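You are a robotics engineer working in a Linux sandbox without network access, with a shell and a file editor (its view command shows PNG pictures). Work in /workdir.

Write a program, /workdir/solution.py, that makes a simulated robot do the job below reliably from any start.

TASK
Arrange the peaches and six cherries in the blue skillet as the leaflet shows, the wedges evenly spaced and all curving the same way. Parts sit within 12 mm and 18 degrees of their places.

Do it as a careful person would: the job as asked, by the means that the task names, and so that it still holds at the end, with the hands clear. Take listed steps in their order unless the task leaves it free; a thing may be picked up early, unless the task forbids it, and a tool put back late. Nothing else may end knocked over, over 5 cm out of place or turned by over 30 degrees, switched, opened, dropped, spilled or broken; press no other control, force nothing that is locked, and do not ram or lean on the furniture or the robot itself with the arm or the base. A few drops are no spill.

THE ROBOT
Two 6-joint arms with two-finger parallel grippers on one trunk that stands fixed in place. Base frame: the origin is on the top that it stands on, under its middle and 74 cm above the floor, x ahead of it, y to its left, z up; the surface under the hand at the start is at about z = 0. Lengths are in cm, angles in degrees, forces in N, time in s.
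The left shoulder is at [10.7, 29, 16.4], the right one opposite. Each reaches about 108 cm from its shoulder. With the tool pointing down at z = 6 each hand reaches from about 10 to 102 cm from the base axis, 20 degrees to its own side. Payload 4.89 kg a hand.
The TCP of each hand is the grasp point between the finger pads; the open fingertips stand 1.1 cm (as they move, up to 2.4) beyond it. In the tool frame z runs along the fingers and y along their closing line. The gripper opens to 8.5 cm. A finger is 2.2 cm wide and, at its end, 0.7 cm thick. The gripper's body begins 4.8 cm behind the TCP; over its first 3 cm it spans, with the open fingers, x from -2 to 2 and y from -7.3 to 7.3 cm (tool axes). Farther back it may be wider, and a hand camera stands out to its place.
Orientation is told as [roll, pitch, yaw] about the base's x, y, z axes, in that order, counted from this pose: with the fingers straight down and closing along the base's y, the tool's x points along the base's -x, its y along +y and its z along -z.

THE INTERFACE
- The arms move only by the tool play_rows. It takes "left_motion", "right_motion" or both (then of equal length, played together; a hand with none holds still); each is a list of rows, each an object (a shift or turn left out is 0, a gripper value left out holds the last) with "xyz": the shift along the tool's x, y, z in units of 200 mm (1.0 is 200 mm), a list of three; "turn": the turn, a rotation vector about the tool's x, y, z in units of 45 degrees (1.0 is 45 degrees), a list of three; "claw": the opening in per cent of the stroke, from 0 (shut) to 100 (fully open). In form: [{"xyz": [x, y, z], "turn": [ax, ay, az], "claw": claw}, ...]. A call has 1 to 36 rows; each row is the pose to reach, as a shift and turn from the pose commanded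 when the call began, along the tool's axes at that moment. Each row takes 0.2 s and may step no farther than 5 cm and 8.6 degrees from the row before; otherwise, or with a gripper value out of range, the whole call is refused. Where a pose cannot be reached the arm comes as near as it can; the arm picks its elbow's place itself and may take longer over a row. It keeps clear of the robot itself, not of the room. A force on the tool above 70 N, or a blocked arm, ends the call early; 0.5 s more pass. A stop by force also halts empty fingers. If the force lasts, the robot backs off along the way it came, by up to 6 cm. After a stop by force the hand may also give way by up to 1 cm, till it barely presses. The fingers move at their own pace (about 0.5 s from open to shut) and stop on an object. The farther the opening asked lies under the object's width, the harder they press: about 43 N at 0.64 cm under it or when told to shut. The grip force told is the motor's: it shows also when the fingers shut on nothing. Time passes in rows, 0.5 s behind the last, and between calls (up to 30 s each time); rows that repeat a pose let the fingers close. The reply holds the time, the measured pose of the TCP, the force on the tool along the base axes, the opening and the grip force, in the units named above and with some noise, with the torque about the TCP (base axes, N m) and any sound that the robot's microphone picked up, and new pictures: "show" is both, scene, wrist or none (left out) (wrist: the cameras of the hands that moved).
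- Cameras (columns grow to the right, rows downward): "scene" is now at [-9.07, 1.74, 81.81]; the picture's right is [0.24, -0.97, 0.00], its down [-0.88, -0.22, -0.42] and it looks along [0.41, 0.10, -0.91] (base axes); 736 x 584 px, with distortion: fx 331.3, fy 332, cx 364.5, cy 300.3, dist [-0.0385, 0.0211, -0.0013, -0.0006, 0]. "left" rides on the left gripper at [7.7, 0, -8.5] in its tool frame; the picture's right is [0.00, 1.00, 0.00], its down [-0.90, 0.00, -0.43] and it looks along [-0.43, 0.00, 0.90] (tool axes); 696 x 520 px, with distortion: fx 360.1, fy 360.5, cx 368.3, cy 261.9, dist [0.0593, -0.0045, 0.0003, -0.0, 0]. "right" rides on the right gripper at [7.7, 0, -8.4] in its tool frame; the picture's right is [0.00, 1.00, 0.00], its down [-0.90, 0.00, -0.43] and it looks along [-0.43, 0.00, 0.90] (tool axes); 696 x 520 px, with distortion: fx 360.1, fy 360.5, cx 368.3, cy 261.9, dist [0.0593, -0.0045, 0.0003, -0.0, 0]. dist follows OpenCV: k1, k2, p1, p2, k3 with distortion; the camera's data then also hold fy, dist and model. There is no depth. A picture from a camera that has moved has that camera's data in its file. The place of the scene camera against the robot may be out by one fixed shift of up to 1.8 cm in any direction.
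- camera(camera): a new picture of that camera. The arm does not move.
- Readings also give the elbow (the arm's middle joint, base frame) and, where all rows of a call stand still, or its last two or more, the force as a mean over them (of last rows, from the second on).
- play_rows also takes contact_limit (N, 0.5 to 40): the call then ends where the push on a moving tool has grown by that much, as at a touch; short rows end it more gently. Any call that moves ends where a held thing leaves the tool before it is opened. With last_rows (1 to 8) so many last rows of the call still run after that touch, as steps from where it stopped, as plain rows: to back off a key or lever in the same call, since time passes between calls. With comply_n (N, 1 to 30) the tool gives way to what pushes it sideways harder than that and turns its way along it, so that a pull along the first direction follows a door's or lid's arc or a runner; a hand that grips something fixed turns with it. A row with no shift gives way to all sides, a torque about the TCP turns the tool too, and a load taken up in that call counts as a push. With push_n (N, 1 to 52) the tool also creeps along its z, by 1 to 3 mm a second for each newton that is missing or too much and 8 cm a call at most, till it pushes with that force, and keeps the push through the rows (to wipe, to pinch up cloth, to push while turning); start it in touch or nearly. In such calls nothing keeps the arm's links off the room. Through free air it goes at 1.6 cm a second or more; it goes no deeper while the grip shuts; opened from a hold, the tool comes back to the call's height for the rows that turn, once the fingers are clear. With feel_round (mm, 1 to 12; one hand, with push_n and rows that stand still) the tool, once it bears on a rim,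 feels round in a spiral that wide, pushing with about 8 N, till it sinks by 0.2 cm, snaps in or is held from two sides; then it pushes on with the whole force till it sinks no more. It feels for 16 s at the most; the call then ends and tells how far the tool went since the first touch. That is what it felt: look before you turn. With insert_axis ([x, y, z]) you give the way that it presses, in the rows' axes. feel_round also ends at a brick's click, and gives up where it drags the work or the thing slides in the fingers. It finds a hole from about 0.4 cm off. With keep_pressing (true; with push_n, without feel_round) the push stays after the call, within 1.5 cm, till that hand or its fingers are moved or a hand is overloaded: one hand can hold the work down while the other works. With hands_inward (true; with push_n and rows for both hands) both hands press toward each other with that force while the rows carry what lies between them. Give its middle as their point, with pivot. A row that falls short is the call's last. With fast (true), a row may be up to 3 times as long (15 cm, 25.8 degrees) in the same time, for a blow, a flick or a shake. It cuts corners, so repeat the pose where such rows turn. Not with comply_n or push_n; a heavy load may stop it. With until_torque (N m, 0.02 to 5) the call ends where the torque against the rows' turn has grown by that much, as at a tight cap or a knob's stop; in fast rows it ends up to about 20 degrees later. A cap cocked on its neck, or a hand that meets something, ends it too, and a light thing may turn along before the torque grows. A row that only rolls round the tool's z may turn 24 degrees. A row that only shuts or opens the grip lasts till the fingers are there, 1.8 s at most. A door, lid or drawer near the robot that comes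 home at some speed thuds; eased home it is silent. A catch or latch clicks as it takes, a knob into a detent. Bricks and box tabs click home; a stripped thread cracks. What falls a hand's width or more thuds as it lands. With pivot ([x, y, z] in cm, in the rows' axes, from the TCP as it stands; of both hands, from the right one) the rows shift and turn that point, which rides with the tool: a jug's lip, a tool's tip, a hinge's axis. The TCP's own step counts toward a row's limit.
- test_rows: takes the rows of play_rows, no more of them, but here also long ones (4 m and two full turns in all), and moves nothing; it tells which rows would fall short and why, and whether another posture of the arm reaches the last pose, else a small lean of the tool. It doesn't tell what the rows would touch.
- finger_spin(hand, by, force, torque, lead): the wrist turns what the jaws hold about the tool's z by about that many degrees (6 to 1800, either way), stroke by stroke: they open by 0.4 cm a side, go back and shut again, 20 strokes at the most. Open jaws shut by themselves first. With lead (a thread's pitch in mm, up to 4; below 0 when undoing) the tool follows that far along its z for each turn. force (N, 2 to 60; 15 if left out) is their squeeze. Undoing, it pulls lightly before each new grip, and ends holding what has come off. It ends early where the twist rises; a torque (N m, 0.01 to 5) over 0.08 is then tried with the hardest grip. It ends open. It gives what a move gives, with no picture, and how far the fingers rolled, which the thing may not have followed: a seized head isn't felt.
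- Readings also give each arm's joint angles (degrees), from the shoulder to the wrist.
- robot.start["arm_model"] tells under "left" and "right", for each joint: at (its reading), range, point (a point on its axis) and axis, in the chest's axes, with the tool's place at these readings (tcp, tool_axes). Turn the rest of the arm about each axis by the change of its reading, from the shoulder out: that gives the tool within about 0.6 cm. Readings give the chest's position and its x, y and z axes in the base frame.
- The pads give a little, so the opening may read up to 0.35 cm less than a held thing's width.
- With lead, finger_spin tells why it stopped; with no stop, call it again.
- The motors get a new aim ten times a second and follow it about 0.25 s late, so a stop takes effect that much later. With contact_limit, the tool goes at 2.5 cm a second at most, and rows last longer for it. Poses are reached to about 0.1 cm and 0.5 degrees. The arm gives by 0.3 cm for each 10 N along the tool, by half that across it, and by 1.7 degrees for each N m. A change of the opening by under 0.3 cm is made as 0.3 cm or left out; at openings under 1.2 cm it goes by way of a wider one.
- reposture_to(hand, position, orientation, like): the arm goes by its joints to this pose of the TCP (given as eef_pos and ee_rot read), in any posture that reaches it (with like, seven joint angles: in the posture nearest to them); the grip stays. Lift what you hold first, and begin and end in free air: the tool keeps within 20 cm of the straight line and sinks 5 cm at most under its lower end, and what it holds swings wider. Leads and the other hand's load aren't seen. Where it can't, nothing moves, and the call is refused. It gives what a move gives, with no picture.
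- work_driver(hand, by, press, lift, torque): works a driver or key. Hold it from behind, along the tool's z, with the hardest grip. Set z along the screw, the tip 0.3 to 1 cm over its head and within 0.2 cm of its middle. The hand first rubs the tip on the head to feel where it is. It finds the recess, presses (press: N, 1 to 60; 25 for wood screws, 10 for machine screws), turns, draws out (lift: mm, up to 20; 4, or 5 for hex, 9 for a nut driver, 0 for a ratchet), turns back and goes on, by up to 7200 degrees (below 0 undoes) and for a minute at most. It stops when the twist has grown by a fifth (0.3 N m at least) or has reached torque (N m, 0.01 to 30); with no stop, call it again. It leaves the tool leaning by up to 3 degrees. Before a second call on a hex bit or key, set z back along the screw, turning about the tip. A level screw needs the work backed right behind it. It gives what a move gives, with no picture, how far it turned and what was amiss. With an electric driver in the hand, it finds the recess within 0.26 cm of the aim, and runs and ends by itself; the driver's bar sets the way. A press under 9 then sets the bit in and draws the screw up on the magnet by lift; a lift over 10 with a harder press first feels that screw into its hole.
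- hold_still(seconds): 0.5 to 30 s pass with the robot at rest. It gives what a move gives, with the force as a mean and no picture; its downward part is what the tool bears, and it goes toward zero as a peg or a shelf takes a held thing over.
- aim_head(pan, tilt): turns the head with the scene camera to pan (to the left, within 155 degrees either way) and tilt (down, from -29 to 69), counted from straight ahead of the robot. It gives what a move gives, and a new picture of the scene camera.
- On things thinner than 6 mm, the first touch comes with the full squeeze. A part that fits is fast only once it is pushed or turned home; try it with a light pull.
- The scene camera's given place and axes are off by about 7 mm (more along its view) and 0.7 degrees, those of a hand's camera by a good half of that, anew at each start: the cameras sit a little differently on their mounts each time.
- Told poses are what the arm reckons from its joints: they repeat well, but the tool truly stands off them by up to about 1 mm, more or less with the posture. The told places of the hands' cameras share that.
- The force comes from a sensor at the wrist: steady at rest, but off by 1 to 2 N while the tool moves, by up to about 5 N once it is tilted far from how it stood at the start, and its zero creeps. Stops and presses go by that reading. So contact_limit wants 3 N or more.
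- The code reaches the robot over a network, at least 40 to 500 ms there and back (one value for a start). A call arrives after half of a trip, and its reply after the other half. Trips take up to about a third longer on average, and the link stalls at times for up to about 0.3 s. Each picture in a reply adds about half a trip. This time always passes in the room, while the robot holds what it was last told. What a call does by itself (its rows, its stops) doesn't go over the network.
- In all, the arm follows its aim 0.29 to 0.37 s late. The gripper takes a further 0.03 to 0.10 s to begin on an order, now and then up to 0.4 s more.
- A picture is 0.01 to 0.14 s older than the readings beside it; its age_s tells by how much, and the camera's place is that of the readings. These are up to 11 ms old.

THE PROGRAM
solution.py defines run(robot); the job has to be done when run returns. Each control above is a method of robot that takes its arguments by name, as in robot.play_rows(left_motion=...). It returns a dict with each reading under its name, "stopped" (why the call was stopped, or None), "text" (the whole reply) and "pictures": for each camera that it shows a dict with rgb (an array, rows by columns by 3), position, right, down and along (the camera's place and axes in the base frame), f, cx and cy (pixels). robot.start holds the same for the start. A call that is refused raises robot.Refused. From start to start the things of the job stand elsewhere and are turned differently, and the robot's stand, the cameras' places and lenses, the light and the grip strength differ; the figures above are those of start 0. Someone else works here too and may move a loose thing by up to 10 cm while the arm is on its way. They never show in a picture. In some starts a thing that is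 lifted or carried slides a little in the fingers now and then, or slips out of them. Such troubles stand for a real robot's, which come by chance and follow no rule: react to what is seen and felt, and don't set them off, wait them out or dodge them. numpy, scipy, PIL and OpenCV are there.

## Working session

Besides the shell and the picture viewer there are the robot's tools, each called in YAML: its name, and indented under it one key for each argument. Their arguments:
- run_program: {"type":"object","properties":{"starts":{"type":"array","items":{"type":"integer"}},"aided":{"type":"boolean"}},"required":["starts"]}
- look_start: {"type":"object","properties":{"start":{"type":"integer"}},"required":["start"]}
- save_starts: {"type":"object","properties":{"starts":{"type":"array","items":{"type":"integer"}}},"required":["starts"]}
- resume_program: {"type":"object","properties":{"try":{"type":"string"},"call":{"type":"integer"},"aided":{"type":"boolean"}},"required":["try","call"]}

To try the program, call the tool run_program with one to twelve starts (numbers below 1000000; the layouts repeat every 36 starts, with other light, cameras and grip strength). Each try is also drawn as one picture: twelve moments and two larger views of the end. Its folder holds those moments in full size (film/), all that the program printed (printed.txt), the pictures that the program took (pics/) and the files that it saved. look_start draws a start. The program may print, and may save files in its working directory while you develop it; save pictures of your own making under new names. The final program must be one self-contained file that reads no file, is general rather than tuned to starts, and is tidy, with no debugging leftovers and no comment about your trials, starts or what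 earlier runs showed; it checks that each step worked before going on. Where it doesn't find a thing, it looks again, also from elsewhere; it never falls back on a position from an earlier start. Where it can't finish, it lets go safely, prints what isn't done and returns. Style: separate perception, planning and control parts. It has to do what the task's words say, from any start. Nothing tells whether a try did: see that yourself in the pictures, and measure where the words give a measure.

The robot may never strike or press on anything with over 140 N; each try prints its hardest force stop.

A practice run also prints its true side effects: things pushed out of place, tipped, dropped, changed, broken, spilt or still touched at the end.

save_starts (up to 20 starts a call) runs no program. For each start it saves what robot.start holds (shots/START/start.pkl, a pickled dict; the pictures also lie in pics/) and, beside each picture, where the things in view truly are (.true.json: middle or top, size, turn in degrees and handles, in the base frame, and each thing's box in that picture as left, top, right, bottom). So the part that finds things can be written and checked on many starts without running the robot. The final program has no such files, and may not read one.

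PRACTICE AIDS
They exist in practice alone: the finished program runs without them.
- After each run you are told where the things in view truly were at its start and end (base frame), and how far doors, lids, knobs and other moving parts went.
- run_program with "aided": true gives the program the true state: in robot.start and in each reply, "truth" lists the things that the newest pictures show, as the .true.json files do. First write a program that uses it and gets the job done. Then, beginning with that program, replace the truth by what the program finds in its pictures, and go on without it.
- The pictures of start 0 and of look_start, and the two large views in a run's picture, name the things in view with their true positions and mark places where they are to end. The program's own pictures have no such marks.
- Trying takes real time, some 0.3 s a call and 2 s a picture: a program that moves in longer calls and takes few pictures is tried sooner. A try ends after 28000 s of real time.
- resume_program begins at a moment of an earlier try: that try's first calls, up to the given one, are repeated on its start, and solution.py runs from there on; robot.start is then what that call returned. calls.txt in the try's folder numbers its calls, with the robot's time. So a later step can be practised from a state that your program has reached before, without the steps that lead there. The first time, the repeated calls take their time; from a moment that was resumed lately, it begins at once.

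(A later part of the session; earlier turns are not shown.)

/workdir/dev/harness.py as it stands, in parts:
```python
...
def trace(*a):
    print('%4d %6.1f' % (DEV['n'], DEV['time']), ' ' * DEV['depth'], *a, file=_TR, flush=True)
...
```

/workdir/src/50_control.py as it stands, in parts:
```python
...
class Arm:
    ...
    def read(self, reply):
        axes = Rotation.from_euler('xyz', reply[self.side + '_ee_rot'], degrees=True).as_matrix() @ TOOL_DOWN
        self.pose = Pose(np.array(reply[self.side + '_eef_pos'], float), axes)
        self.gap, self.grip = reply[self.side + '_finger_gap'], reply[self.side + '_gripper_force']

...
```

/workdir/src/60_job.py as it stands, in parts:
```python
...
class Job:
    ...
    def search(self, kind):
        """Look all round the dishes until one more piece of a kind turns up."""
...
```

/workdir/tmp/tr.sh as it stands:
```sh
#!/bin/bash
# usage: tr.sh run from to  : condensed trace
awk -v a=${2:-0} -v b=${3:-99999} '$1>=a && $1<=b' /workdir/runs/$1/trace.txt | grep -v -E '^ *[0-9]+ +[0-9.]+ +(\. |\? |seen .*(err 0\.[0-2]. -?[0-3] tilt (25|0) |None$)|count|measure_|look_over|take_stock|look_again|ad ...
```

```bash
cd /workdir && tmp/tr.sh 051_start0 | grep -v -E "^[0-9]+ +(is_ex|survey|find_dishes|arrange|deliver)" | head -120
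```

```text
33  seen wedge[44.54 40.53 0.5 ]/-14 err 0.19 4 tilt 25 z 1.1
52  seen wedge[30.79 21.19 0.5 ]/-11 err 0.31 0 tilt 25 z 1.1
65  -> half[ 14.61 -14.01 0.5 ]/0 err 0.09 0 tilt 0 z 1.7
77  -> half[34.82 -2.78 0.9 ]/54 err 0.08 0 tilt 0 z 2.1
94  -> wedge[39.75 18.85 0.5 ]/-6 err 0.08 1 tilt 25 z 1.1
109  -> wedge[40.59 -8.43 0.9 ]/-42 err 0.15 -0 tilt 24 z 1.5
116  -> wedge[40.99 24.19 0.5 ]/-16 err 0.14 -1 tilt 25 z 1.1
126  INJECTED DROP 4 10
126  TROUBLE the peach wedge slipped out of the jaws
136  seen wedge[40.69 -8.32 0.9 ]/-42 err 0.19 -0 tilt 24 z 1.5
136  seen wedge[40.31 14.55 0. ]/148 err 0.91 174 tilt 170 z 1.0
144  seen wedge[40.37 13.17 0. ]/158 err 0.65 -176 tilt 170 z 1.0
151  -> wedge[44.6 40.25 0.5 ]/-19 err 0.25 -1 tilt 25 z 1.1
166  -> wedge[ 36.13 -10.65 0.9 ]/-78 err 0.26 -0 tilt 25 z 1.5
171  -> wedge[42.16 29.59 0.5 ]/-15 err 0.06 -0 tilt 25 z 1.1
181  INJECTED DROP 1 10
181  TROUBLE the peach wedge slipped out of the jaws
191  seen wedge[40.61 -8.35 0.9 ]/-41 err 0.12 1 tilt 24 z 1.5
191  seen wedge[40.29 14.56 0. ]/148 err 1.00 174 tilt 171 z 1.0
199  seen wedge[40.34 13.1 0. ]/160 err 0.61 -174 tilt 171 z 1.0
199  seen wedge[42.78 32.08 0.5 ]/-2 err 0.20 -0 tilt 24 z 1.1
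199  examine left [42.78 32.08 0.5 ]
211  seen wedge[42.67 32.05 0.5 ]/-2 err 0.08 0 tilt 24 z 1.1
211  seen wedge[40.12 12.91 0. ]/162 err 0.70 -172 tilt 171 z 1.0
216  -> wedge[43.36 34.96 0.5 ]/-7 err 0.17 0 tilt 25 z 1.1
226  INJECTED DROP 11 13
226  TROUBLE the peach wedge slipped out of the jaws
236  seen wedge[40.67 -8.34 0.9 ]/-41 err 0.17 1 tilt 24 z 1.5
236  seen wedge[42.33 2.52 0.9 ]/-37 err 0.26 -0 tilt 24 z 1.5
236  seen wedge[40.37 14.42 0. ]/148 err 0.90 174 tilt 171 z 1.0
244  seen wedge[42.13 2.43 0.9 ]/-37 err 0.05 -0 tilt 24 z 1.5
244  seen wedge[42.75 32.16 0.5 ]/-2 err 0.16 0 tilt 24 z 1.1
244  seen wedge[40.35 13.16 0. ]/159 err 0.57 -175 tilt 171 z 1.0
244  examine left [42.13 2.43 0.9 ]
256  seen wedge[42.13 2.33 0.9 ]/-38 err 0.08 -1 tilt 24 z 1.5
256  seen wedge[39.99 13.47 0.25]/152 roll -25 pitch -6 propped err 0.13 178 tilt 171 z 1.0
258  park left wedge[42.13 2.33 0.9 ]/-38
259  work_on left wedge[42.13 2.33 0.9 ]/-38 blade[[42.35 2.61 3.18] tilt 18 gap 0.0 len 4.0 -> wedge[39.68 -0.83 0.9 ]/-38]
262  -> wedge[42.15 2.24 0.9 ]/-38 err 0.16 -1 tilt 24 z 1.5
267  examine left [40.5 0.2 0.9]
280  seen wedge[42.09 2.25 0.9 ]/-37 err 0.11 -0 tilt 24 z 1.5
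280  seen wedge[39.94 13.49 0. ]/152 roll -40 pitch -3 propped err 0.12 178 tilt 171 z 1.0
282  park left wedge[42.09 2.25 0.9 ]/-37
283  work_on left wedge[42.09 2.25 0.9 ]/-37 blade[[42.18 2.35 3.15] tilt 18 gap 0.0 len 4.0 -> wedge[39.68 -0.94 0.9 ]/-37]
286  -> wedge[42.1 2.16 0.9 ]/-37 err 0.17 -0 tilt 24 z 1.5
291  examine left [40.49 0.09 0.9 ]
304  seen wedge[42.11 2.12 0.9 ]/-37 err 0.13 -0 tilt 24 z 1.5
304  seen wedge[40. 13.56 0. ]/152 roll -35 pitch -3 propped err 0.04 178 tilt 171 z 1.0
306  park left wedge[42.11 2.12 0.9 ]/-37
307  work_on left wedge[42.11 2.12 0.9 ]/-37 blade[[42.19 2.22 3.15] tilt 18 gap 0.0 len 3.0 -> wedge[40.3 -0.27 0.9 ]/-37]
310  -> wedge[42.12 2.03 0.9 ]/-37 err 0.21 -0 tilt 24 z 1.5
315  examine left [40.9 0.49 0.9 ]
328  seen wedge[42.12 1.99 0.9 ]/-38 err 0.16 -1 tilt 24 z 1.5
328  seen wedge[40.03 13.51 0. ]/157 roll -40 pitch -6 propped err 0.09 -177 tilt 171 z 1.0
330  park left wedge[42.12 1.99 0.9 ]/-38
331  work_on left wedge[42.12 1.99 0.9 ]/-38 blade[[42.02 1.86 3.15] tilt 18 gap 0.0 len 3.0 -> wedge[40.25 -0.36 0.9 ]/-38]
334  -> wedge[42.14 1.82 0.9 ]/-38 err 0.32 -1 tilt 24 z 1.5
339  examine left [40.88 0.37 0.9 ]
352  seen wedge[41.97 1.74 0.9 ]/-41 err 0.18 -1 tilt 24 z 1.5
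352  seen wedge[40.01 13.5 0. ]/154 roll -40 pitch -3 propped err 0.10 -180 tilt 171 z 1.0
354  park left wedge[41.97 1.74 0.9 ]/-41
355  work_on left wedge[41.97 1.74 0.9 ]/-41 blade[[42.28 2.08 2.54] tilt 18 gap 0.0 len 3.0 -> wedge[39.99 -0.51 0.9 ]/-41]
358  -> wedge[41.93 1.69 0.9 ]/-41 err 0.21 -1 tilt 24 z 1.5
362  examine left [40.63 0.22 0.9 ]
375  seen wedge[40.13 -0.56 0.9 ]/-45 err 0.07 0 tilt 24 z 1.5
375  seen wedge[39.96 13.51 0. ]/152 roll -40 pitch -3 propped err 0.10 178 tilt 171 z 1.0
382  -> wedge[40.13 -0.65 0.9 ]/-44 err 0.15 1 tilt 24 z 1.5
397  -> wedge[41.71 0.58 0.9 ]/30 err 0.11 -0 tilt 24 z 1.5
404  -> wedge[42.62 32.04 0.5 ]/-2 err 0.06 0 tilt 24 z 1.1
414  INJECTED DROP 1 10
414  TROUBLE the peach wedge slipped out of the jaws
424  seen wedge[40.69 -8.32 0.9 ]/-42 err 0.19 -0 tilt 24 z 1.5
424  seen wedge[41.82 0.69 0.9 ]/31 err 0.24 1 tilt 24 z 1.5
424  seen wedge[40.32 14.5 0. ]/151 err 0.96 177 tilt 171 z 1.0
432  seen wedge[41.63 0.54 0.9 ]/31 err 0.06 1 tilt 24 z 1.5
432  seen wedge[40.35 13.14 0. ]/158 err 0.57 -176 tilt 171 z 1.0
432  seen wedge[42.9 35.09 0.5 ]/-5 err 0.22 -1 tilt 24 z 1.1
439  -> wedge[42.83 34.98 0.5 ]/-6 err 0.13 -2 tilt 24 z 1.1
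449  INJECTED DROP 11 13
449  TROUBLE the peach wedge slipped out of the jaws
459  seen wedge[40.58 -8.32 0.9 ]/-42 err 0.09 -0 tilt 24 z 1.5
459  seen wedge[41.31 6.48 0.9 ]/126 err 0.79 -178 tilt 121 z 2.2
459  seen wedge[42.03 -0.58 0.9 ]/11 err 0.13 0 tilt 24 z 1.5
459  seen wedge[40.35 14.51 0. ]/149 err 0.98 175 tilt 171 z 1.0
467  seen wedge[40.91 5.76 0.9 ]/122 roll -85 pitch 0 err 0.04 178 tilt 121 z 2.2
467  seen wedge[41.83 -0.7 0.9 ]/14 err 0.12 3 tilt 24 z 1.5
467  seen wedge[40.34 13.11 0. ]/159 err 0.59 -175 tilt 171 z 1.0
467  examine left [40.91 5.76 0.9 ]
479  seen wedge[40.81 5.75 0.9 ]/123 roll -85 pitch 0 err 0.10 179 tilt 121 z 2.2
479  seen wedge[39.99 13.46 0.12]/154 roll -30 pitch -6 propped err 0.14 -180 tilt 171 z 1.0
479  examine left [41.83 -0.7 0.9 ]
491  seen wedge[40.83 5.69 0.9 ]/124 roll -85 pitch 0 err 0.13 180 tilt 121 z 2.2
491  seen wedge[41.97 -0.65 0.9 ]/11 err 0.08 -0 tilt 24 z 1.5
491  seen wedge[39.99 13.48 0. ]/153 roll -35 pitch -6 propped err 0.12 179 tilt 171 z 1.0
498  -> wedge[42.03 -0.64 0.9 ]/11 err 0.13 -0 tilt 24 z 1.5
513  -> wedge[41.72 0.57 0.9 ]/29 err 0.13 -0 tilt 24 z 1.5
515  work_on left wedge[40.83 5.69 0.9 ]/124 roll -85 pitch 0 None
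515  park left wedge[40.83 5.69 0.9 ]/124 roll -85 pitch 0
524  TROUBLE the peach wedge does not lie as it should
534  seen wedge[40.67 -8.34 0.9 ]/-43 err 0.17 -1 tilt 24 z 1.5
534  seen wedge[41.8 0.66 0.9 ]/30 err 0.21 1 tilt 24 z 1.5
534  seen wedge[40.97 6.88 0.9 ]/128 err 1.00 178 tilt 120 z 2.2
534  seen wedge[40.19 14.51 0. ]/145 err 0.93 171 tilt 171 z 1.0
542  seen wedge[41.72 0.62 0.9 ]/30 err 0.13 1 tilt 24 z 1.5
542  seen wedge[40.78 5.78 0.9 ]/130 roll -95 pitch 12 propped err 0.12 -180 tilt 120 z 2.2
542  seen wedge[40.38 13.14 0. ]/160 err 0.60 -174 tilt 171 z 1.0
544  park left wedge[40.78 5.78 0.9 ]/130 roll -95 pitch 12 propped
544  work_on left wedge[40.78 5.78 0.9 ]/130 roll -95 pitch 12 propped None
549  park right wedge[40.78 5.78 0.9 ]/130 roll -95 pitch 12 propped
549  work_on right wedge[40.78 5.78 0.9 ]/130 roll -95 pitch 12 propped None
549  make_room left wedge[40.78 5.78 0.9 ]/130 roll -95 pitch 12 propped wedge[42.67 -3.87 0.9 ]/-6
552  park left wedge[41.72 0.62 0.9 ]/30
558  -> wedge[41.76 0.56 0.9 ]/29 err 0.16 -0 tilt 24 z 1.5
570  examine left [40.5 24. 0.5]
583  seen wedge[40.14 12.98 0. ]/162 err 0.63 -172 tilt 171 z 1.0
583  seen wedge[40.6 23.75 0.5 ]/30 err 0.11 -0 tilt 24 z 1.1
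585  park left wedge[40.78 5.78 0.9 ]/130 roll -95 pitch 12 propped
585  work_on left wedge[40.78 5.78 0.9 ]/130 roll -95 pitch 12 propped None
590  park right wedge[40.78 5.78 0.9 ]/130 roll -95 pitch 12 propped
590  work_on right wedge[40.78 5.78 0.9 ]/130 roll -95 pitch 12 propped None
```

View /workdir/runs/051_start0/film.png

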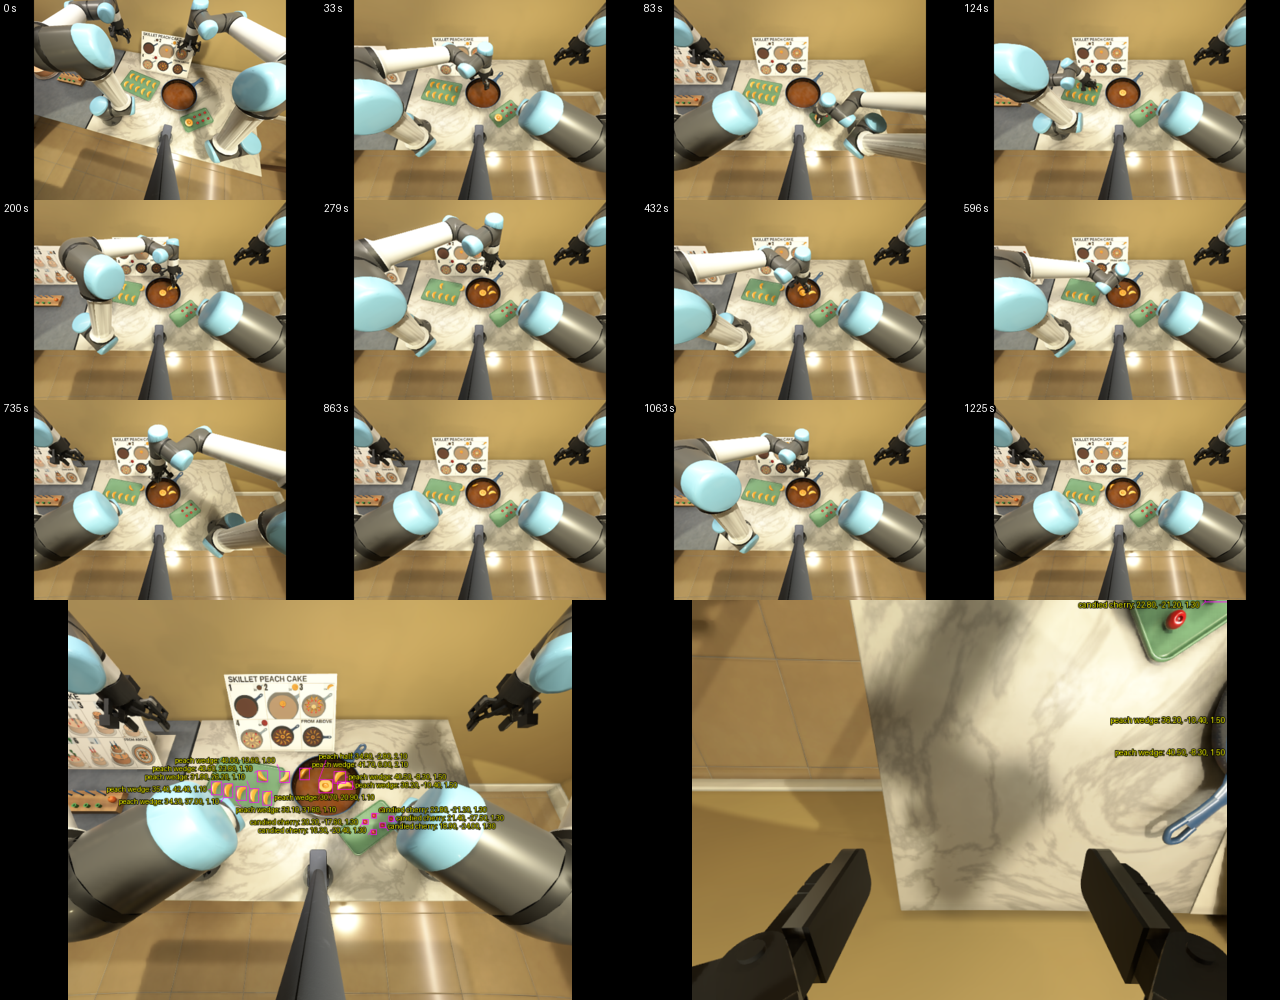

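```bash
cd /workdir && awk '$1>=259 && $1<=268' runs/051_start0/trace.txt | cut -c1-200; echo; tmp/tr.sh 051_start0 590 | grep -v -E "^[0-9]+ +(is_ex|survey|find_dishes|arrange|deliver)|seen wedge\[(40\.[0-9]+ +(-8|1[234])|3[69]\.)" | head -60; grep -n -E "grip ([0-9]{2}|9)\.|F \[.*[0-9]{2}\.|F \[.*[5-9]\.[0-9 ]" runs/051_start0/trace.txt | awk '{print}' | cut -c1-150 | grep -v "gap 1.[45]" | head
```

```text
 259  300.9     work_on left wedge[42.13  2.33  0.9 ]/-38 blade[[42.35  2.61  3.18] tilt 18 gap 0.0 len 4.0 -> wedge[39.68 -0.83  0.9 ]/-38]
 261  307.2      . l 4 [42.44  4.08 11.18] gap 0.00 grip 33.1 F [ 0.5 -1.   0.7]  
 261  307.2      look_again left wedge[42.13  2.33  0.9 ]/-38 (0.60 9.00)
 262  307.2       -> wedge[42.15  2.24  0.9 ]/-38 err 0.16 -1 tilt 24 z 1.5
 262  307.2      stroke blade[[42.37  2.52  3.18] tilt 18 gap 0.0 len 4.0 -> wedge[39.68 -0.83  0.9 ]/-38]
 263  311.0       . l 8 [42.51  3.91  5.35] gap 0.00 grip 32.5 F [ 0.1 -0.4  0.2]  
 264  312.1       . l 1 [42.51  3.94  5.12] gap 0.00 grip 33.3 F [ 0.5 -0.4  0.5]  
 265  314.9       . l 32 [41.79  3.08  5.2 ] gap 0.00 grip 32.5 F [-0.3 -0.4  0.8] stopped in row 10 (left hand): the force on the tool changed by as much as was asked; the  
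 266  315.9       . l 1 [42.09  3.28  5.1 ] gap 0.00 grip 33.0 F [-0.3 -0.2  0.6]  
 267  317.6       . l 4 [42.08  3.28 10.97] gap 0.00 grip 32.8 F [ 0.  -0.6 -0.2]  
 267  317.6      examine left [40.5  0.2  0.9]

590  park right wedge[40.78 5.78 0.9 ]/130 roll -95 pitch 12 propped
590  work_on right wedge[40.78 5.78 0.9 ]/130 roll -95 pitch 12 propped None
590  make_room left wedge[40.78 5.78 0.9 ]/130 roll -95 pitch 12 propped wedge[42.67 -3.87 0.9 ]/-6
593  park left wedge[40.14 12.98 0. ]/162
593  work_on left wedge[40.78 5.78 0.9 ]/130 roll -95 pitch 12 propped None
593  make_room right wedge[40.78 5.78 0.9 ]/130 roll -95 pitch 12 propped wedge[42.67 -3.87 0.9 ]/-6
596  park right wedge[40.14 12.98 0. ]/162
596  work_on right wedge[40.78 5.78 0.9 ]/130 roll -95 pitch 12 propped None
596  TROUBLE there is no way to bring a peach wedge
605  seen wedge[41.15 6.65 0.9 ]/137 err 0.83 -173 tilt 120 z 2.2
613  examine right [41.15 6.65 0.9 ]
625  seen wedge[40.73 6.01 0.9 ]/130 roll -85 pitch 0 err 0.13 -180 tilt 120 z 2.2
627  work_on right wedge[40.73 6.01 0.9 ]/130 roll -85 pitch 0 None
627  park right wedge[40.73 6.01 0.9 ]/130 roll -85 pitch 0
636  -> wedge[40.74 6.18 0.9 ]/130 roll -85 pitch 0 err 0.29 -180 tilt 120 z 2.2
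643  TROUBLE the peach wedge slipped out of the jaws
653  seen wedge[41.01 5.53 0.9 ]/-57 roll -85 pitch 0 propped err 0.24 -9 tilt 59 z 2.1
653  seen wedge[30.78 21.19 0.5 ]/-11 err 0.30 -0 tilt 25 z 1.1
661  seen wedge[41.01 5.53 0.9 ]/-57 roll -85 pitch 0 propped err 0.24 -9 tilt 59 z 2.1
661  examine right [41.01 5.53 0.9 ]
673  seen wedge[40.8 5.6 0.9]/-46 roll -75 pitch 21 propped err 0.20 2 tilt 59 z 2.1
675  park right wedge[40.8 5.6 0.9]/-46 roll -75 pitch 21 propped
676  work_on right wedge[40.8 5.6 0.9]/-46 roll -75 pitch 21 propped fork[[38.75 6.77 2.26] tilt 18 gap 1.4 len 3.0 -> wedge[43.4 4.12 0.9 ]/-46]
683  examine right [42.54 4.61 0.9 ]
696  seen wedge[42.39 3.74 0.9 ]/-52 roll -85 pitch 0 err 0.14 4 tilt 59 z 2.1
698  work_on right wedge[42.39 3.74 0.9 ]/-52 roll -85 pitch 0 None
698  park right wedge[42.39 3.74 0.9 ]/-52 roll -85 pitch 0
707  -> wedge[42.64 3.66 0.9 ]/-59 roll -85 pitch 0 err 0.25 -3 tilt 59 z 2.1
714  TROUBLE the peach wedge slipped out of the jaws
724  seen wedge[42.48 3.65 0.9 ]/-64 roll -85 pitch 0 err 0.19 -10 tilt 59 z 2.1
724  seen wedge[30.86 21.18 0.5 ]/-11 err 0.32 -0 tilt 25 z 1.1
732  examine right [42.48 3.65 0.9 ]
744  seen wedge[42.2 3.77 0.9 ]/-52 roll -80 pitch 21 propped err 0.12 2 tilt 59 z 2.1
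746  park right wedge[42.2 3.77 0.9 ]/-52 roll -80 pitch 21 propped
746  work_on right wedge[42.2 3.77 0.9 ]/-52 roll -80 pitch 21 propped None
751  park left wedge[42.2 3.77 0.9 ]/-52 roll -80 pitch 21 propped
751  work_on left wedge[42.2 3.77 0.9 ]/-52 roll -80 pitch 21 propped None
751  make_room right wedge[42.2 3.77 0.9 ]/-52 roll -80 pitch 21 propped wedge[42.64 -3.76 0.9 ]/-6
755  work_on right wedge[42.2 3.77 0.9 ]/-52 roll -80 pitch 21 propped fork[[43.34 1. 2.01] tilt 18 gap 1.4 len 2.0 -> wedge[41.44 5.62 0.9 ]/-52]
762  examine right [41.7 5. 0.9]
776  seen wedge[42.3 4.44 1.02]/-78 roll -125 pitch 24 propped err 0.36 -3 tilt 89 z 2.1
778  park right wedge[42.3 4.44 1.02]/-78 roll -125 pitch 24 propped
778  work_on right wedge[42.3 4.44 1.02]/-78 roll -125 pitch 24 propped None
783  park left wedge[42.3 4.44 1.02]/-78 roll -125 pitch 24 propped
783  work_on left wedge[42.3 4.44 1.02]/-78 roll -125 pitch 24 propped None
783  make_room right wedge[42.3 4.44 1.02]/-78 roll -125 pitch 24 propped wedge[42.64 -3.76 0.9 ]/-6
786  work_on right wedge[42.3 4.44 1.02]/-78 roll -125 pitch 24 propped None
786  make_room left wedge[42.3 4.44 1.02]/-78 roll -125 pitch 24 propped wedge[42.64 -3.76 0.9 ]/-6
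789  work_on left wedge[42.3 4.44 1.02]/-78 roll -125 pitch 24 propped None
789  TROUBLE there is no way to bring a peach wedge
798  seen wedge[42.52 4.16 0.9 ]/-82 roll -115 pitch 0 err 0.13 -7 tilt 89 z 2.1
806  seen wedge[42.21 4.08 0.9 ]/110 roll 235 pitch -21 propped err 0.19 -175 tilt 89 z 2.1
806  seen wedge[40.66 23.78 0.5 ]/30 err 0.18 -0 tilt 24 z 1.1
806  examine left [42.21 4.08 0.9 ]
818  seen wedge[42.38 4.04 0.9 ]/103 roll -105 pitch -15 propped err 0.06 178 tilt 89 z 2.1
820  park left wedge[42.38 4.04 0.9 ]/103 roll -105 pitch -15 propped
821  work_on left wedge[42.38 4.04 0.9 ]/103 roll -105 pitch -15 propped blade[[42.28 4.02 3.18] tilt 18 gap 0.0 len 4.0 -> wedge[38.49 3.13 0.9 ]/103]
828  examine left [39.78 3.43 0.9 ]
841  seen wedge[42.34 4.06 1.02]/100 roll -105 pitch -12 propped err 0.06 176 tilt 89 z 2.1
843  park left wedge[42.34 4.06 1.02]/100 roll -105 pitch -12 propped
63:  68   84.5       . r 1 [ 14.59 -14.04   3.82] gap 4.95 grip 9.7 F [-0.6 -0.9  3.4]  
64:  69   86.4       . r 5 [ 14.54 -14.09  10.98] gap 4.92 grip 9.0 F [ 0.3 -0.1 -0.9]  
66:  72   89.1      . r 7 [34.91 -2.93 10.97] gap 4.92 grip 9.0 F [ 0.4 -0.1 -0.7]  
292: 261  307.2      . l 4 [42.44  4.08 11.18] gap 0.00 grip 33.1 F [ 0.5 -1.   0.7]  
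296: 263  311.0       . l 8 [42.51  3.91  5.35] gap 0.00 grip 32.5 F [ 0.1 -0.4  0.2]  
297: 264  312.1       . l 1 [42.51  3.94  5.12] gap 0.00 grip 33.3 F [ 0.5 -0.4  0.5]  
298: 265  314.9       . l 32 [41.79  3.08  5.2 ] gap 0.00 grip 32.5 F [-0.3 -0.4  0.8] stopped in row 10 (left hand): the force on the tool changed by
299: 266  315.9       . l 1 [42.09  3.28  5.1 ] gap 0.00 grip 33.0 F [-0.3 -0.2  0.6]  
300: 267  317.6       . l 4 [42.08  3.28 10.97] gap 0.00 grip 32.8 F [ 0.  -0.6 -0.2]  
302: 270  319.7       . l 4 [44.88 -5.29 15.92] gap 0.00 grip 33.3 F [ 0.8  0.1 -0.5]  
```

```bash
cd /workdir && python3 - <<'EOF'
import glob,re
for f in sorted(glob.glob('runs/*/trace.txt')):
    L=open(f).read().split('\n'); seen=set()
    for i,l in enumerate(L):
        if 'slipped out' in l:
            n=l.split()[0]
            if n in seen: continue
            seen.add(n)
            prev=[x for x in L[max(0,i-8):i] if ' . ' in x or 'INJECT' in x][-3:]
            if any('INJECT' in x for x in prev): continue
            last=prev[-1]; 
            m=lambda x:re.search(r'\. [lr] +(\d+) \[(.*?)\] gap (\S+) grip (\S+)',x).groups()
            a,b=m(prev[-2]),m(last); row=re.search(r'row (\d+)',last)
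            print(f.split('/')[1],n,'from',a[1],'to',b[1],'row',row and row.group(1),'/',b[0],'gap',a[2],'grip',a[3])
EOF
```

```text
032_start13 199 from 35.54 18.75 11.03 to 32.73  7.43 11.02 row 13 / 17 gap 1.60 grip 6.7
032_start13 413 from 34.61 40.71 10.98 to 37.44 -7.17 10.96 row 16 / 17 gap 1.55 grip 8.2
032_start13 629 from 28.34  1.21 11.02 to 28.31  1.25  6.53 row 2 / 2 gap 1.64 grip 9.2
032_start13 674 from 30.86  4.93  3.81 to 30.85  4.98  6.26 row 3 / 3 gap 1.55 grip 6.4
033_start1 126 from 38.75 32.06 11.05 to 37.41 29.46 10.99 row 5 / 32 gap 1.57 grip 8.6
041_start19 369 from 37.77 -0.29 11.04 to 38.23  2.6  22.36 row 17 / 22 gap 1.52 grip 10.8
041_start19 610 from 25.19 43.17 11.02 to 32.47 17.6  10.96 row 9 / 14 gap 1.48 grip 10.3
041_start19 746 from 25.69 39.81 11.06 to 35.22  7.91 11.   row 11 / 14 gap 1.52 grip 10.6
041_start19 1179 from 35.04 -0.41  3.96 to 34.96 -0.39  6.44 row 4 / 5 gap 1.36 grip 3.6
041_start2 211 from 26.22 44.39 11.02 to 26.85 32.44 18.02 row 7 / 24 gap 1.51 grip 6.8
041_start2 570 from 35.36 -0.34  4.69 to 35.28 -0.41  7.06 row 4 / 4 gap 1.68 grip 11.4
041_start21 100 from 32.76 22.52  3.6  to 32.75 22.52  5.64 row 3 / 5 gap 1.44 grip 5.7
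041_start21 174 from 31.64 33.39 11.05 to 28.23 -7.96 11.02 row 17 / 18 gap 1.57 grip 8.2
041_start21 228 from 30.73 38.91 11.01 to 29.01  9.03 10.98 row 14 / 22 gap 1.50 grip 7.5
041_start21 861 from 27.96 39.98 11.04 to 28.3  37.16 17.97 row 6 / 36 gap 1.57 grip 8.7
041_start33 924 from 27.89 39.76 11.02 to 27.78 39.07 25.9  row 5 / 36 gap 1.51 grip 10.4
041_start34 1751 from 26.53 32.29  3.77 to 26.46 32.28 11.03 row None / 5 gap 1.33 grip 1.2
041_start35 440 from 28.38 39.88 11.01 to 32.41 23.14 11.12 row 21 / 36 gap 1.51 grip 9.3
041_start35 547 from 28.46 40.97  3.39 to 28.41 40.9  11.   row 5 / 5 gap 1.56 grip 12.2
041_start35 641 from 28.68 39.08 11.05 to 28.04 20.33 10.95 row 13 / 27 gap 1.51 grip 9.7
041_start35 677 from 26.91 -3.32 11.09 to 26.95 -3.31  7.68 row 2 / 8 gap 1.51 grip 9.1
047_start19 132 from 33.99 46.58 11.02 to 36.95 32.88 10.91 row 6 / 13 gap 1.48 grip 10.8
047_start21 266 from 32.97 22.65 11.02 to 23.82 -7.86 11.01 row 21 / 21 gap 1.57 grip 8.0
047_start21 1041 from 22.21 -3.41  5.77 to 22.18 -3.38 10.98 row 4 / 4 gap 1.57 grip 8.7
047_start21 1073 from 22.76  1.99  4.01 to 22.72  2.   10.98 row 4 / 4 gap 1.47 grip 4.2
051_start0 643 from 39.8   5.42  4.01 to 39.68  5.3   6.93 row 4 / 5 gap 1.32 grip 3.3
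051_start0 714 from 41.49  2.94  3.91 to 41.44  2.92  6.92 row 4 / 5 gap 1.49 grip 7.1
051_start6 579 from 27.02  3.88  3.86 to 27.    3.93 11.01 row 5 / 5 gap 1.48 grip 8.3
```

```bash
cd /workdir && F='^[0-9]+ +(is_ex|survey|find_dishes|arrange|deliver|examine)|None$|seen .*err 0\.[0-3]. -?[0-3] tilt 2[45]'; tmp/tr.sh 051_start6 | grep -v -E "$F" | grep -v -E "^[0-9]+ +(-> .*err 0\.[012]|park)" | awk '!(/seen/ && (k=int($3/1.5)" "$(NF-2)" "$(NF)) && s[k]++>2)' | cut -c1-150 | head -90
```

```text
126  INJECTED DROP 10 13
126  TROUBLE the peach wedge slipped out of the jaws
144  seen wedge[36.31 16.12 0.5 ]/-22 err 0.63 -3 tilt 10 z 1.6
156  seen wedge[36.06 16.66 0.5 ]/-22 roll -35 pitch -3 propped err 0.17 -3 tilt 10 z 1.6
173  INJECTED DROP 7 13
173  TROUBLE the peach wedge slipped out of the jaws
191  seen wedge[44.9 4.69 0. ]/-9 err 0.37 -5 tilt 25 z 0.6
220  INJECTED DROP 2 10
220  TROUBLE the peach wedge slipped out of the jaws
238  seen wedge[44.88 4.68 0. ]/-8 err 0.36 -4 tilt 25 z 0.6
238  seen wedge[34.4 11.31 0. ]/-175 err 0.14 -179 tilt 155 z 0.6
277  INJECTED DROP 11 16
277  TROUBLE the peach wedge slipped out of the jaws
295  seen wedge[34.4 11.31 0. ]/-175 err 0.14 -179 tilt 155 z 0.6
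295  seen wedge[44.88 4.7 0. ]/-8 err 0.34 -4 tilt 25 z 0.6
307  seen wedge[34.29 11.42 0. ]/-176 err 0.03 180 tilt 155 z 0.6
314  -> wedge[29.94 5.25 0.9 ]/-88 err 0.55 -4 tilt 25 z 1.5
365  TROUBLE there is no room for the peach wedge
405  INJECTED DROP 8 13
405  TROUBLE the peach wedge slipped out of the jaws
439  TROUBLE there is no room for the peach wedge
465  work_on left wedge[29.86 36.5 0.5 ]/3 swivel[[29.45 36.61 0.93] tilt 18 gap 2.7 len 0.3 -> wedge[29.86 36.5 0.5 ]/-17]
501  INJECTED DROP 10 13
501  TROUBLE the peach wedge slipped out of the jaws
534  work_on left wedge[35.35 6.09 0.9 ]/-10 fork[[37.22 5.2 2.03] tilt 18 gap 1.4 len 3.0 -> wedge[32.65 7.39 0.9 ]/-10]
538  TROUBLE a fingertip met something on its way down
563  make_room left wedge[35.33 6. 0.9 ]/-9 wedge[37.6 -3.82 0.9 ]/-6
579  TROUBLE the peach wedge slipped out of the jaws
589  seen wedge[29.55 4.25 0.9 ]/97 err 0.38 -3 tilt 60 z 2.1
609  seen wedge[29.57 3.9 0.9 ]/101 roll -75 pitch -15 propped err 0.13 1 tilt 60 z 2.1
612  work_on left wedge[29.57 3.9 0.9 ]/101 roll -75 pitch -15 propped blade[[30.56 4.09 2.18] tilt 18 gap 0.0 len 2.0 -> wedge[27.6 3.52 0.9 ]/101]
631  seen wedge[28.03 3.52 0.9 ]/-67 roll -80 pitch 15 propped err 0.12 179 tilt 120 z 2.1
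634  work_on left wedge[28.03 3.52 0.9 ]/-67 roll -80 pitch 15 propped fork[[29.1 3.97 1.5 ] tilt 0 gap 1.4 len 3.0 -> wedge[25.26 2.36 0.9 ]/-67]
654  seen wedge[25.16 2.28 0.9 ]/-67 roll -85 pitch 15 propped err 0.04 180 tilt 120 z 2.1
657  work_on left wedge[25.16 2.28 0.9 ]/-67 roll -85 pitch 15 propped blade[[26.44 2.82 1.48] tilt 0 gap 0.0 len 2.0 -> wedge[23.32 1.5 0.9 ]/-67]
676  seen wedge[23.4 1.64 0.9 ]/-74 roll -85 pitch 15 propped err 0.04 178 tilt 120 z 2.1
679  work_on left wedge[23.4 1.64 0.9 ]/-74 roll -85 pitch 15 propped blade[[22.77 1.45 1.48] tilt 0 gap 0.0 len 2.0 -> wedge[25.32 2.19 0.9 ]/-74]
698  seen wedge[25.29 2.02 0.9 ]/-82 roll -115 pitch 18 propped err 0.11 180 tilt 90 z 2.1
701  work_on left wedge[25.29 2.02 0.9 ]/-82 roll -115 pitch 18 propped blade[[26.31 2.16 1.48] tilt 0 gap 0.0 len 2.0 -> wedge[23.31 1.74 0.9 ]/-82]
720  seen wedge[23.65 1.66 1.02]/107 roll -115 pitch -18 propped err 0.08 1 tilt 90 z 2.1
723  work_on left wedge[23.65 1.66 1.02]/107 roll -115 pitch -18 propped blade[[22.67 1.36 1.6 ] tilt 0 gap 0.0 len 2.0 -> wedge[25.57 2.24 0.9 ]/107]
742  seen wedge[25.13 1.96 0.9 ]/-83 roll -115 pitch 21 propped err 0.23 179 tilt 90 z 2.1
745  work_on left wedge[25.13 1.96 0.9 ]/-83 roll -115 pitch 21 propped blade[[26.18 2.09 1.48] tilt 0 gap 0.0 len 2.0 -> wedge[23.15 1.71 0.9 ]/-83]
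767  work_on left wedge[23.6 1.49 0.9 ]/105 roll -115 pitch -18 propped blade[[22.61 1.23 1.48] tilt 0 gap 0.0 len 2.0 -> wedge[25.54 1.99 0.9 ]/105]
789  work_on left wedge[25.32 1.69 0.9 ]/95 roll 245 pitch -18 propped fork[[24.38 2.04 1.5 ] tilt 0 gap 1.4 len 5.0 -> wedge[29.65 4.18 0.9 ]/95]
814  work_on left wedge[29.65 2.19 0.9 ]/59 roll -115 pitch -18 propped fork[[30.1 1.42 3.31] tilt 18 gap 1.4 len 2.0 -> wedge[27.66 2.4 0.9 ]/59]
837  work_on left wedge[28.65 2.44 0.9 ]/-100 roll -90 pitch 15 propped blade[[29.99 2.2 1.48] tilt 0 gap 0.0 len 2.0 -> wedge[26.68 2.8 0.9 ]/-100]
859  work_on left wedge[26.68 2.68 0.9 ]/-110 roll -85 pitch 0 scoop[[23.73 3.77 3.64] tilt 30 gap 5.0 len 5.0 -> wedge[23.21 3.96 0.9 ]/-110]
862  TROUBLE the peach wedge does not lie as it should
895  work_on left wedge[26.81 2.78 0.9 ]/-109 roll 265 pitch 15 propped blade[[27.76 2.46 1.87] tilt 18 gap 0.0 len 2.0 -> wedge[24.91 3.42 0.9 ]/-109
917  work_on left wedge[25.14 3.11 0.9 ]/-106 roll -95 pitch 15 propped blade[[24.54 3.29 1.48] tilt 0 gap 0.0 len 2.0 -> wedge[27.06 2.55 0.9 ]/-106]
939  work_on left wedge[27.17 2.38 0.9 ]/62 roll -110 pitch -12 propped fork[[29.27 4.58 1.95] tilt 18 gap 1.4 len 2.0 -> wedge[25.79 0.93 0.9 ]/62]
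962  work_on left wedge[26.44 1.14 0.9 ]/-116 roll -120 pitch 18 propped blade[[26.29 1.23 3.14] tilt 18 gap 0.0 len 3.0 -> wedge[23.74 2.45 0.9 ]/-11
967  TROUBLE stopped in row 24 (left hand): the force on the tool passed its limit at 76 N (the readings are from after the stop); the commanded pose 
977  seen wedge[24.73 2.11 0.9 ]/-104 err 0.13 -180 tilt 155 z 1.5
997  seen wedge[24.77 1.94 0.9 ]/-104 err 0.07 -180 tilt 155 z 1.5
1019  -> wedge[24.08 2.46 0.9 ]/137 err 0.34 179 tilt 155 z 1.5
1027  work_on right wedge[35.41 6.12 0.9 ]/-8 fork[[36.97 5.42 2.33] tilt 18 gap 1.4 len 4.0 -> wedge[31.76 7.77 0.9 ]/-8]
1031  TROUBLE a fingertip met something on its way down
1041  seen wedge[24.14 2.35 0.9 ]/138 err 0.22 180 tilt 155 z 1.5
1064  work_on right wedge[35.34 6.2 0.9 ]/-10 roll 0 pitch 0 propped fork[[36.66 5.56 2.79] tilt 35 gap 1.4 len 4.0 -> wedge[31.73 7.93 0.9 ]/-10]
1088  work_on right wedge[35.76 6.04 0.9 ]/-11 fork[[37.27 5.25 2.34] tilt 18 gap 1.4 len 4.0 -> wedge[32.21 7.88 0.9 ]/-11]
1092  TROUBLE a fingertip met something on its way down
1118  work_on left wedge[35.81 6.2 0.9 ]/-11 fork[[37.24 5.46 2.33] tilt 18 gap 1.4 len 3.0 -> wedge[33.14 7.59 0.9 ]/-11]
1122  TROUBLE a fingertip met something on its way down
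1122  finish
```

```bash
cd /workdir && tmp/tr.sh 051_start19 | grep -E "work_on.*->|TROUBLE|INJECT|make_room" | cut -c1-165 | head -70; tmp/tr.sh 051_start19 | grep -c -E "work_on.*->"
```

```text
112  INJECTED DROP 12 16
112  TROUBLE the peach wedge slipped out of the jaws
145  work_on left wedge[39.11 15.62 0.9 ]/-52 blade[[39.3 15.78 3.18] tilt 18 gap 0.0 len 4.0 -> wedge[35.95 13.17 0.9 ]/-52]
169  work_on left wedge[38.66 15.42 0.9 ]/-51 blade[[38.75 15.5 3.16] tilt 18 gap 0.0 len 4.0 -> wedge[35.55 12.89 0.9 ]/-51]
193  work_on left wedge[38.67 15.4 0.9 ]/-52 blade[[38.76 15.48 3.16] tilt 18 gap 0.0 len 4.0 -> wedge[35.54 12.91 0.9 ]/-52]
217  work_on left wedge[38.21 15.21 0.9 ]/-52 blade[[38.08 15.11 3.15] tilt 18 gap 0.0 len 3.0 -> wedge[35.86 13.34 0.9 ]/-52]
241  work_on left wedge[38.22 15.21 0.9 ]/-49 blade[[38.33 15.31 3.15] tilt 18 gap 0.0 len 3.0 -> wedge[35.95 13.25 0.9 ]/-49]
265  work_on left wedge[38.11 15.12 0.9 ]/-50 blade[[37.98 15.02 3.15] tilt 18 gap 0.0 len 3.0 -> wedge[35.8 13.21 0.9 ]/-50]
289  work_on left wedge[38.3 15.28 0.9 ]/-49 swivel[[38.13 15.68 1.33] tilt 18 gap 2.7 len 0.3 -> wedge[38.3 15.28 0.9 ]/-79]
313  work_on left wedge[38.36 15.6 0.9 ]/-79 blade[[38.94 15.71 2.54] tilt 18 gap 0.0 len 3.0 -> wedge[35.42 15.03 0.9 ]/-79]
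343  TROUBLE the jaws did not get the peach wedge
371  TROUBLE the jaws did not get the peach wedge
404  work_on left wedge[35.77 15.43 0.9 ]/-77 roll 0 pitch 0 propped blade[[36.9 15.7 1.48] tilt 0 gap 0.0 len 2.0 -> wedge[33.82 14.97 0.9 ]/-77]
498  INJECTED DROP 10 31
498  TROUBLE the peach wedge slipped out of the jaws
553  INJECTED DROP 3 16
553  TROUBLE the peach wedge slipped out of the jaws
622  INJECTED DROP 11 16
622  TROUBLE the peach wedge slipped out of the jaws
691  make_room left wedge[31.03 16.33 0.9 ]/72 wedge[41.52 10.94 0.9 ]/30
708  INJECTED DROP 2 10
708  TROUBLE the peach wedge slipped out of the jaws
753  work_on left wedge[26.14 9.87 0.9 ]/-38 roll -85 pitch -12 propped blade[[25.67 9.27 1.48] tilt 0 gap 0.0 len 2.0 -> wedge[27.37 11.45 0.9 ]/-38]
775  work_on left wedge[27.27 11.41 0.9 ]/-31 roll -115 pitch -18 propped blade[[27.79 12.29 1.48] tilt 0 gap 0.0 len 2.0 -> wedge[26.23 9.7 0.9 ]/-31]
797  work_on left wedge[26.3 10.1 0.9]/-40 roll -115 pitch -18 propped fork[[25.98 9.05 2.34] tilt 18 gap 1.4 len 2.0 -> wedge[28.11 10.96 0.9 ]/-40]
820  work_on left wedge[27.23 11.31 0.9 ]/-27 roll -110 pitch -21 propped blade[[27.75 12.32 1.48] tilt 0 gap 0.0 len 2.0 -> wedge[26.32 9.53 0.9 ]/-27]
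842  work_on left wedge[26.32 10.1 0.9 ]/-35 roll -115 pitch -18 propped fork[[26.07 9.03 2.33] tilt 18 gap 1.4 len 2.0 -> wedge[28.06 11.09 0.9 ]/-35]
865  work_on left wedge[27.19 11.4 0.9 ]/-21 roll -115 pitch -18 propped blade[[27.56 12.36 1.48] tilt 0 gap 0.0 len 2.0 -> wedge[26.48 9.53 0.9 ]/-21]
887  work_on left wedge[26.59 9.96 0.9 ]/-29 roll -110 pitch -18 propped fork[[26.5 8.93 1.5 ] tilt 0 gap 1.4 len 2.0 -> wedge[28.21 11.13 0.9 ]/-29]
910  work_on left wedge[27.75 11.58 0.9 ]/-28 roll -110 pitch -21 propped blade[[28.15 12.33 1.87] tilt 18 gap 0.0 len 2.0 -> wedge[26.83 9.8 0.9 ]/-28]
932  work_on left wedge[27.08 10.12 0.9 ]/-29 roll -115 pitch -15 propped blade[[27.54 10.95 1.48] tilt 0 gap 0.0 len 2.0 -> wedge[26.12 8.36 0.9 ]/-29]
954  work_on left wedge[26.07 8.79 0.9 ]/-35 roll -115 pitch -21 propped blade[[25.56 8.08 1.78] tilt 0 gap 0.0 len 2.0 -> wedge[27.23 10.42 0.9 ]/-35]
976  work_on left wedge[26.95 10.31 1.02]/-29 roll -115 pitch -18 propped blade[[27.44 11.2 1.6 ] tilt 0 gap 0.0 len 2.0 -> wedge[25.99 8.55 0.9 ]/-29]
998  work_on left wedge[26.2 9.05 0.9 ]/-36 roll -110 pitch -21 propped fork[[25.99 8.02 2.33] tilt 18 gap 1.4 len 2.0 -> wedge[27.94 10.03 0.9 ]/-36]
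1021  work_on left wedge[26.99 10.43 0.9 ]/-22 roll -115 pitch -18 propped blade[[27.38 11.38 1.48] tilt 0 gap 0.0 len 2.0 -> wedge[26.23 8.58 0.9 ]/-22]
1043  work_on left wedge[26.33 8.99 0.9 ]/-28 roll -110 pitch -21 propped fork[[26.24 7.94 2. ] tilt 18 gap 1.4 len 2.0 -> wedge[27.93 10.19 0.9 ]/-28]
1066  work_on left wedge[27.2 10.49 0.9 ]/-19 roll -115 pitch -18 propped blade[[27.54 11.45 1.48] tilt 0 gap 0.0 len 2.0 -> wedge[26.54 8.6 0.9 ]/-19]
1088  work_on left wedge[26.46 9.04 0.9 ]/-25 roll -115 pitch -21 propped fork[[26.42 7.97 1.5 ] tilt 0 gap 1.4 len 2.0 -> wedge[27.99 10.32 0.9 ]/-25]
1111  work_on left wedge[27.54 10.63 0.9 ]/-26 roll -115 pitch -18 propped blade[[28. 11.54 1.48] tilt 0 gap 0.0 len 2.0 -> wedge[26.65 8.84 0.9 ]/-26]
1133  work_on left wedge[26.65 9.28 0.9 ]/-34 roll -115 pitch -18 propped blade[[26.07 8.43 1.48] tilt 0 gap 0.0 len 2.0 -> wedge[27.78 10.94 0.9 ]/-34]
1155  work_on left wedge[27.42 10.87 1.02]/-27 roll 245 pitch -18 propped fork[[27.79 11.59 1.62] tilt 0 gap 1.4 len 2.0 -> wedge[26.51 9.09 0.9 ]/-27]
1178  work_on left wedge[26.41 9.1 0.9 ]/148 roll 245 pitch 18 propped blade[[25.87 8.23 1.48] tilt 0 gap 0.0 len 2.0 -> wedge[27.48 10.79 0.9 ]/148]
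1200  work_on left wedge[27.15 10.64 0.9 ]/-23 roll -110 pitch -18 propped blade[[27.6 11.69 1.48] tilt 0 gap 0.0 len 2.0 -> wedge[26.35 8.8 0.9 ]/-23]
1222  work_on left wedge[26.39 9.35 0.9 ]/-31 roll 245 pitch -18 propped fork[[26.22 8.23 2.01] tilt 18 gap 1.4 len 2.0 -> wedge[28.04 10.48 0.9 ]/-31]
1245  work_on left wedge[27.33 10.68 0.9 ]/-21 roll -115 pitch -18 propped fork[[27.62 11.44 1.5 ] tilt 0 gap 1.4 len 2.0 -> wedge[26.61 8.81 0.9 ]/-21]
1268  work_on left wedge[26.53 8.76 0.9 ]/153 roll -120 pitch 18 propped blade[[26.11 7.93 1.48] tilt 0 gap 0.0 len 2.0 -> wedge[27.44 10.54 0.9 ]/153]
1292  work_on left wedge[27.17 10.42 0.9 ]/161 roll 245 pitch 18 propped blade[[27.5 11.39 1.48] tilt 0 gap 0.0 len 2.0 -> wedge[26.53 8.52 0.9 ]/161]
1316  work_on left wedge[26.55 8.84 1.02]/-28 roll -110 pitch -21 propped blade[[26.1 7.98 1.6 ] tilt 0 gap 0.0 len 2.0 -> wedge[27.48 10.62 0.9 ]/-28]
1340  work_on left wedge[27.11 10.43 0.9 ]/162 roll -115 pitch 18 propped blade[[26.8 9.46 1.48] tilt 0 gap 0.0 len 2.0 -> wedge[27.73 12.33 0.9 ]/162]
1364  work_on left wedge[27.57 12.15 0.9 ]/174 roll -110 pitch 18 propped blade[[27.65 12.91 1.78] tilt 0 gap 0.0 len 3.0 -> wedge[27.26 9.17 0.9 ]/174]
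1386  work_on left wedge[26.98 9.55 1.02]/-13 roll 245 pitch -18 propped blade[[27.21 10.55 1.6 ] tilt 0 gap 0.0 len 2.0 -> wedge[26.52 7.6 0.9 ]/-13]
1408  work_on left wedge[26.47 8.12 1.02]/-21 roll 245 pitch -18 propped blade[[26.1 7.15 1.6 ] tilt 0 gap 0.0 len 2.0 -> wedge[27.19 9.98 0.9 ]/-21]
1431  work_on left wedge[26.91 9.78 0.9 ]/168 roll -120 pitch 18 propped blade[[27.15 10.9 1.48] tilt 0 gap 0.0 len 2.0 -> wedge[26.5 7.82 0.9 ]/168]
1453  work_on left wedge[26.45 8.36 0.9 ]/-19 roll -110 pitch -18 propped fork[[26.53 7.34 1.5 ] tilt 0 gap 1.4 len 2.0 -> wedge[27.85 9.79 0.9 ]/-19]
1476  work_on left wedge[27.39 10.08 0.9 ]/-18 roll -110 pitch -18 propped blade[[27.74 11.17 1.48] tilt 0 gap 0.0 len 2.0 -> wedge[26.77 8.18 0.9 ]/-18]
1498  work_on left wedge[26.73 8.79 0.9 ]/-26 roll -110 pitch -15 propped blade[[26.35 8. 1.48] tilt 0 gap 0.0 len 2.0 -> wedge[27.6 10.59 0.9 ]/-26]
1520  work_on left wedge[27.46 10.47 0.9 ]/-19 roll -115 pitch -18 propped blade[[27.8 11.44 1.48] tilt 0 gap 0.0 len 2.0 -> wedge[26.8 8.58 0.9 ]/-19]
1543  work_on left wedge[26.64 9. 0.9 ]/153 roll -115 pitch 18 propped blade[[26.18 8.08 1.48] tilt 0 gap 0.0 len 2.0 -> wedge[27.55 10.78 0.9 ]/153]
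1565  work_on left wedge[27.23 10.51 0.9 ]/-19 roll -115 pitch -18 propped fork[[27.52 11.37 1.5 ] tilt 0 gap 1.4 len 2.0 -> wedge[26.59 8.61 0.9 ]/-19]
1588  work_on left wedge[26.54 8.72 0.9 ]/155 roll 240 pitch 18 propped blade[[26.16 7.87 1.48] tilt 0 gap 0.0 len 2.0 -> wedge[27.38 10.53 0.9 ]/155]
1612  work_on left wedge[27.12 10.39 0.9 ]/164 roll -115 pitch 18 propped fork[[27.77 11.15 1.5 ] tilt 0 gap 1.4 len 2.0 -> wedge[27.45 8.41 0.9 ]/164]
1635  work_on left wedge[26.88 8.52 0.9 ]/166 roll -120 pitch 18 propped blade[[26.66 7.61 1.48] tilt 0 gap 0.0 len 2.0 -> wedge[27.36 10.46 0.9 ]/166]
1659  work_on left wedge[27.12 10.36 0.9 ]/175 roll 240 pitch 18 propped blade[[27.22 11.51 1.48] tilt 0 gap 0.0 len 2.0 -> wedge[26.93 8.37 0.9 ]/175]
1681  work_on left wedge[26.85 8.95 0.9 ]/-15 roll -110 pitch -15 propped blade[[27.13 10. 1.48] tilt 0 gap 0.0 len 2.0 -> wedge[26.33 7.02 0.9 ]/-15]
1703  work_on left wedge[26.23 7.54 0.9 ]/-23 roll -110 pitch -18 propped blade[[25.85 6.68 1.48] tilt 0 gap 0.0 len 2.0 -> wedge[27.02 9.37 0.9 ]/-23]
1726  work_on left wedge[26.77 9.28 0.9 ]/165 roll -120 pitch 18 propped blade[[26.53 8.38 1.48] tilt 0 gap 0.0 len 2.0 -> wedge[27.28 11.21 0.9 ]/165]
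1750  work_on left wedge[27.06 10.94 0.9 ]/174 roll -115 pitch 18 propped blade[[27.17 11.96 1.48] tilt 0 gap 0.0 len 2.0 -> wedge[26.84 8.95 0.9 ]/174]
1772  work_on left wedge[26.71 9.42 0.9 ]/-14 roll 245 pitch -18 propped blade[[26.96 10.41 1.48] tilt 0 gap 0.0 len 2.0 -> wedge[26.24 7.48 0.9 ]/-14]
1795  work_on left wedge[34.02 14.71 0.9 ]/99 fork[[33.59 14.64 3.35] tilt 18 gap 1.4 len 3.0 -> wedge[36.98 15.18 0.9 ]/99]
1822  work_on left wedge[26.17 7.82 0.9 ]/-23 roll 245 pitch -18 propped fork[[26.16 6.71 1.97] tilt 18 gap 1.4 len 2.0 -> wedge[27.65 9.17 0.9 ]/-23]
127
```

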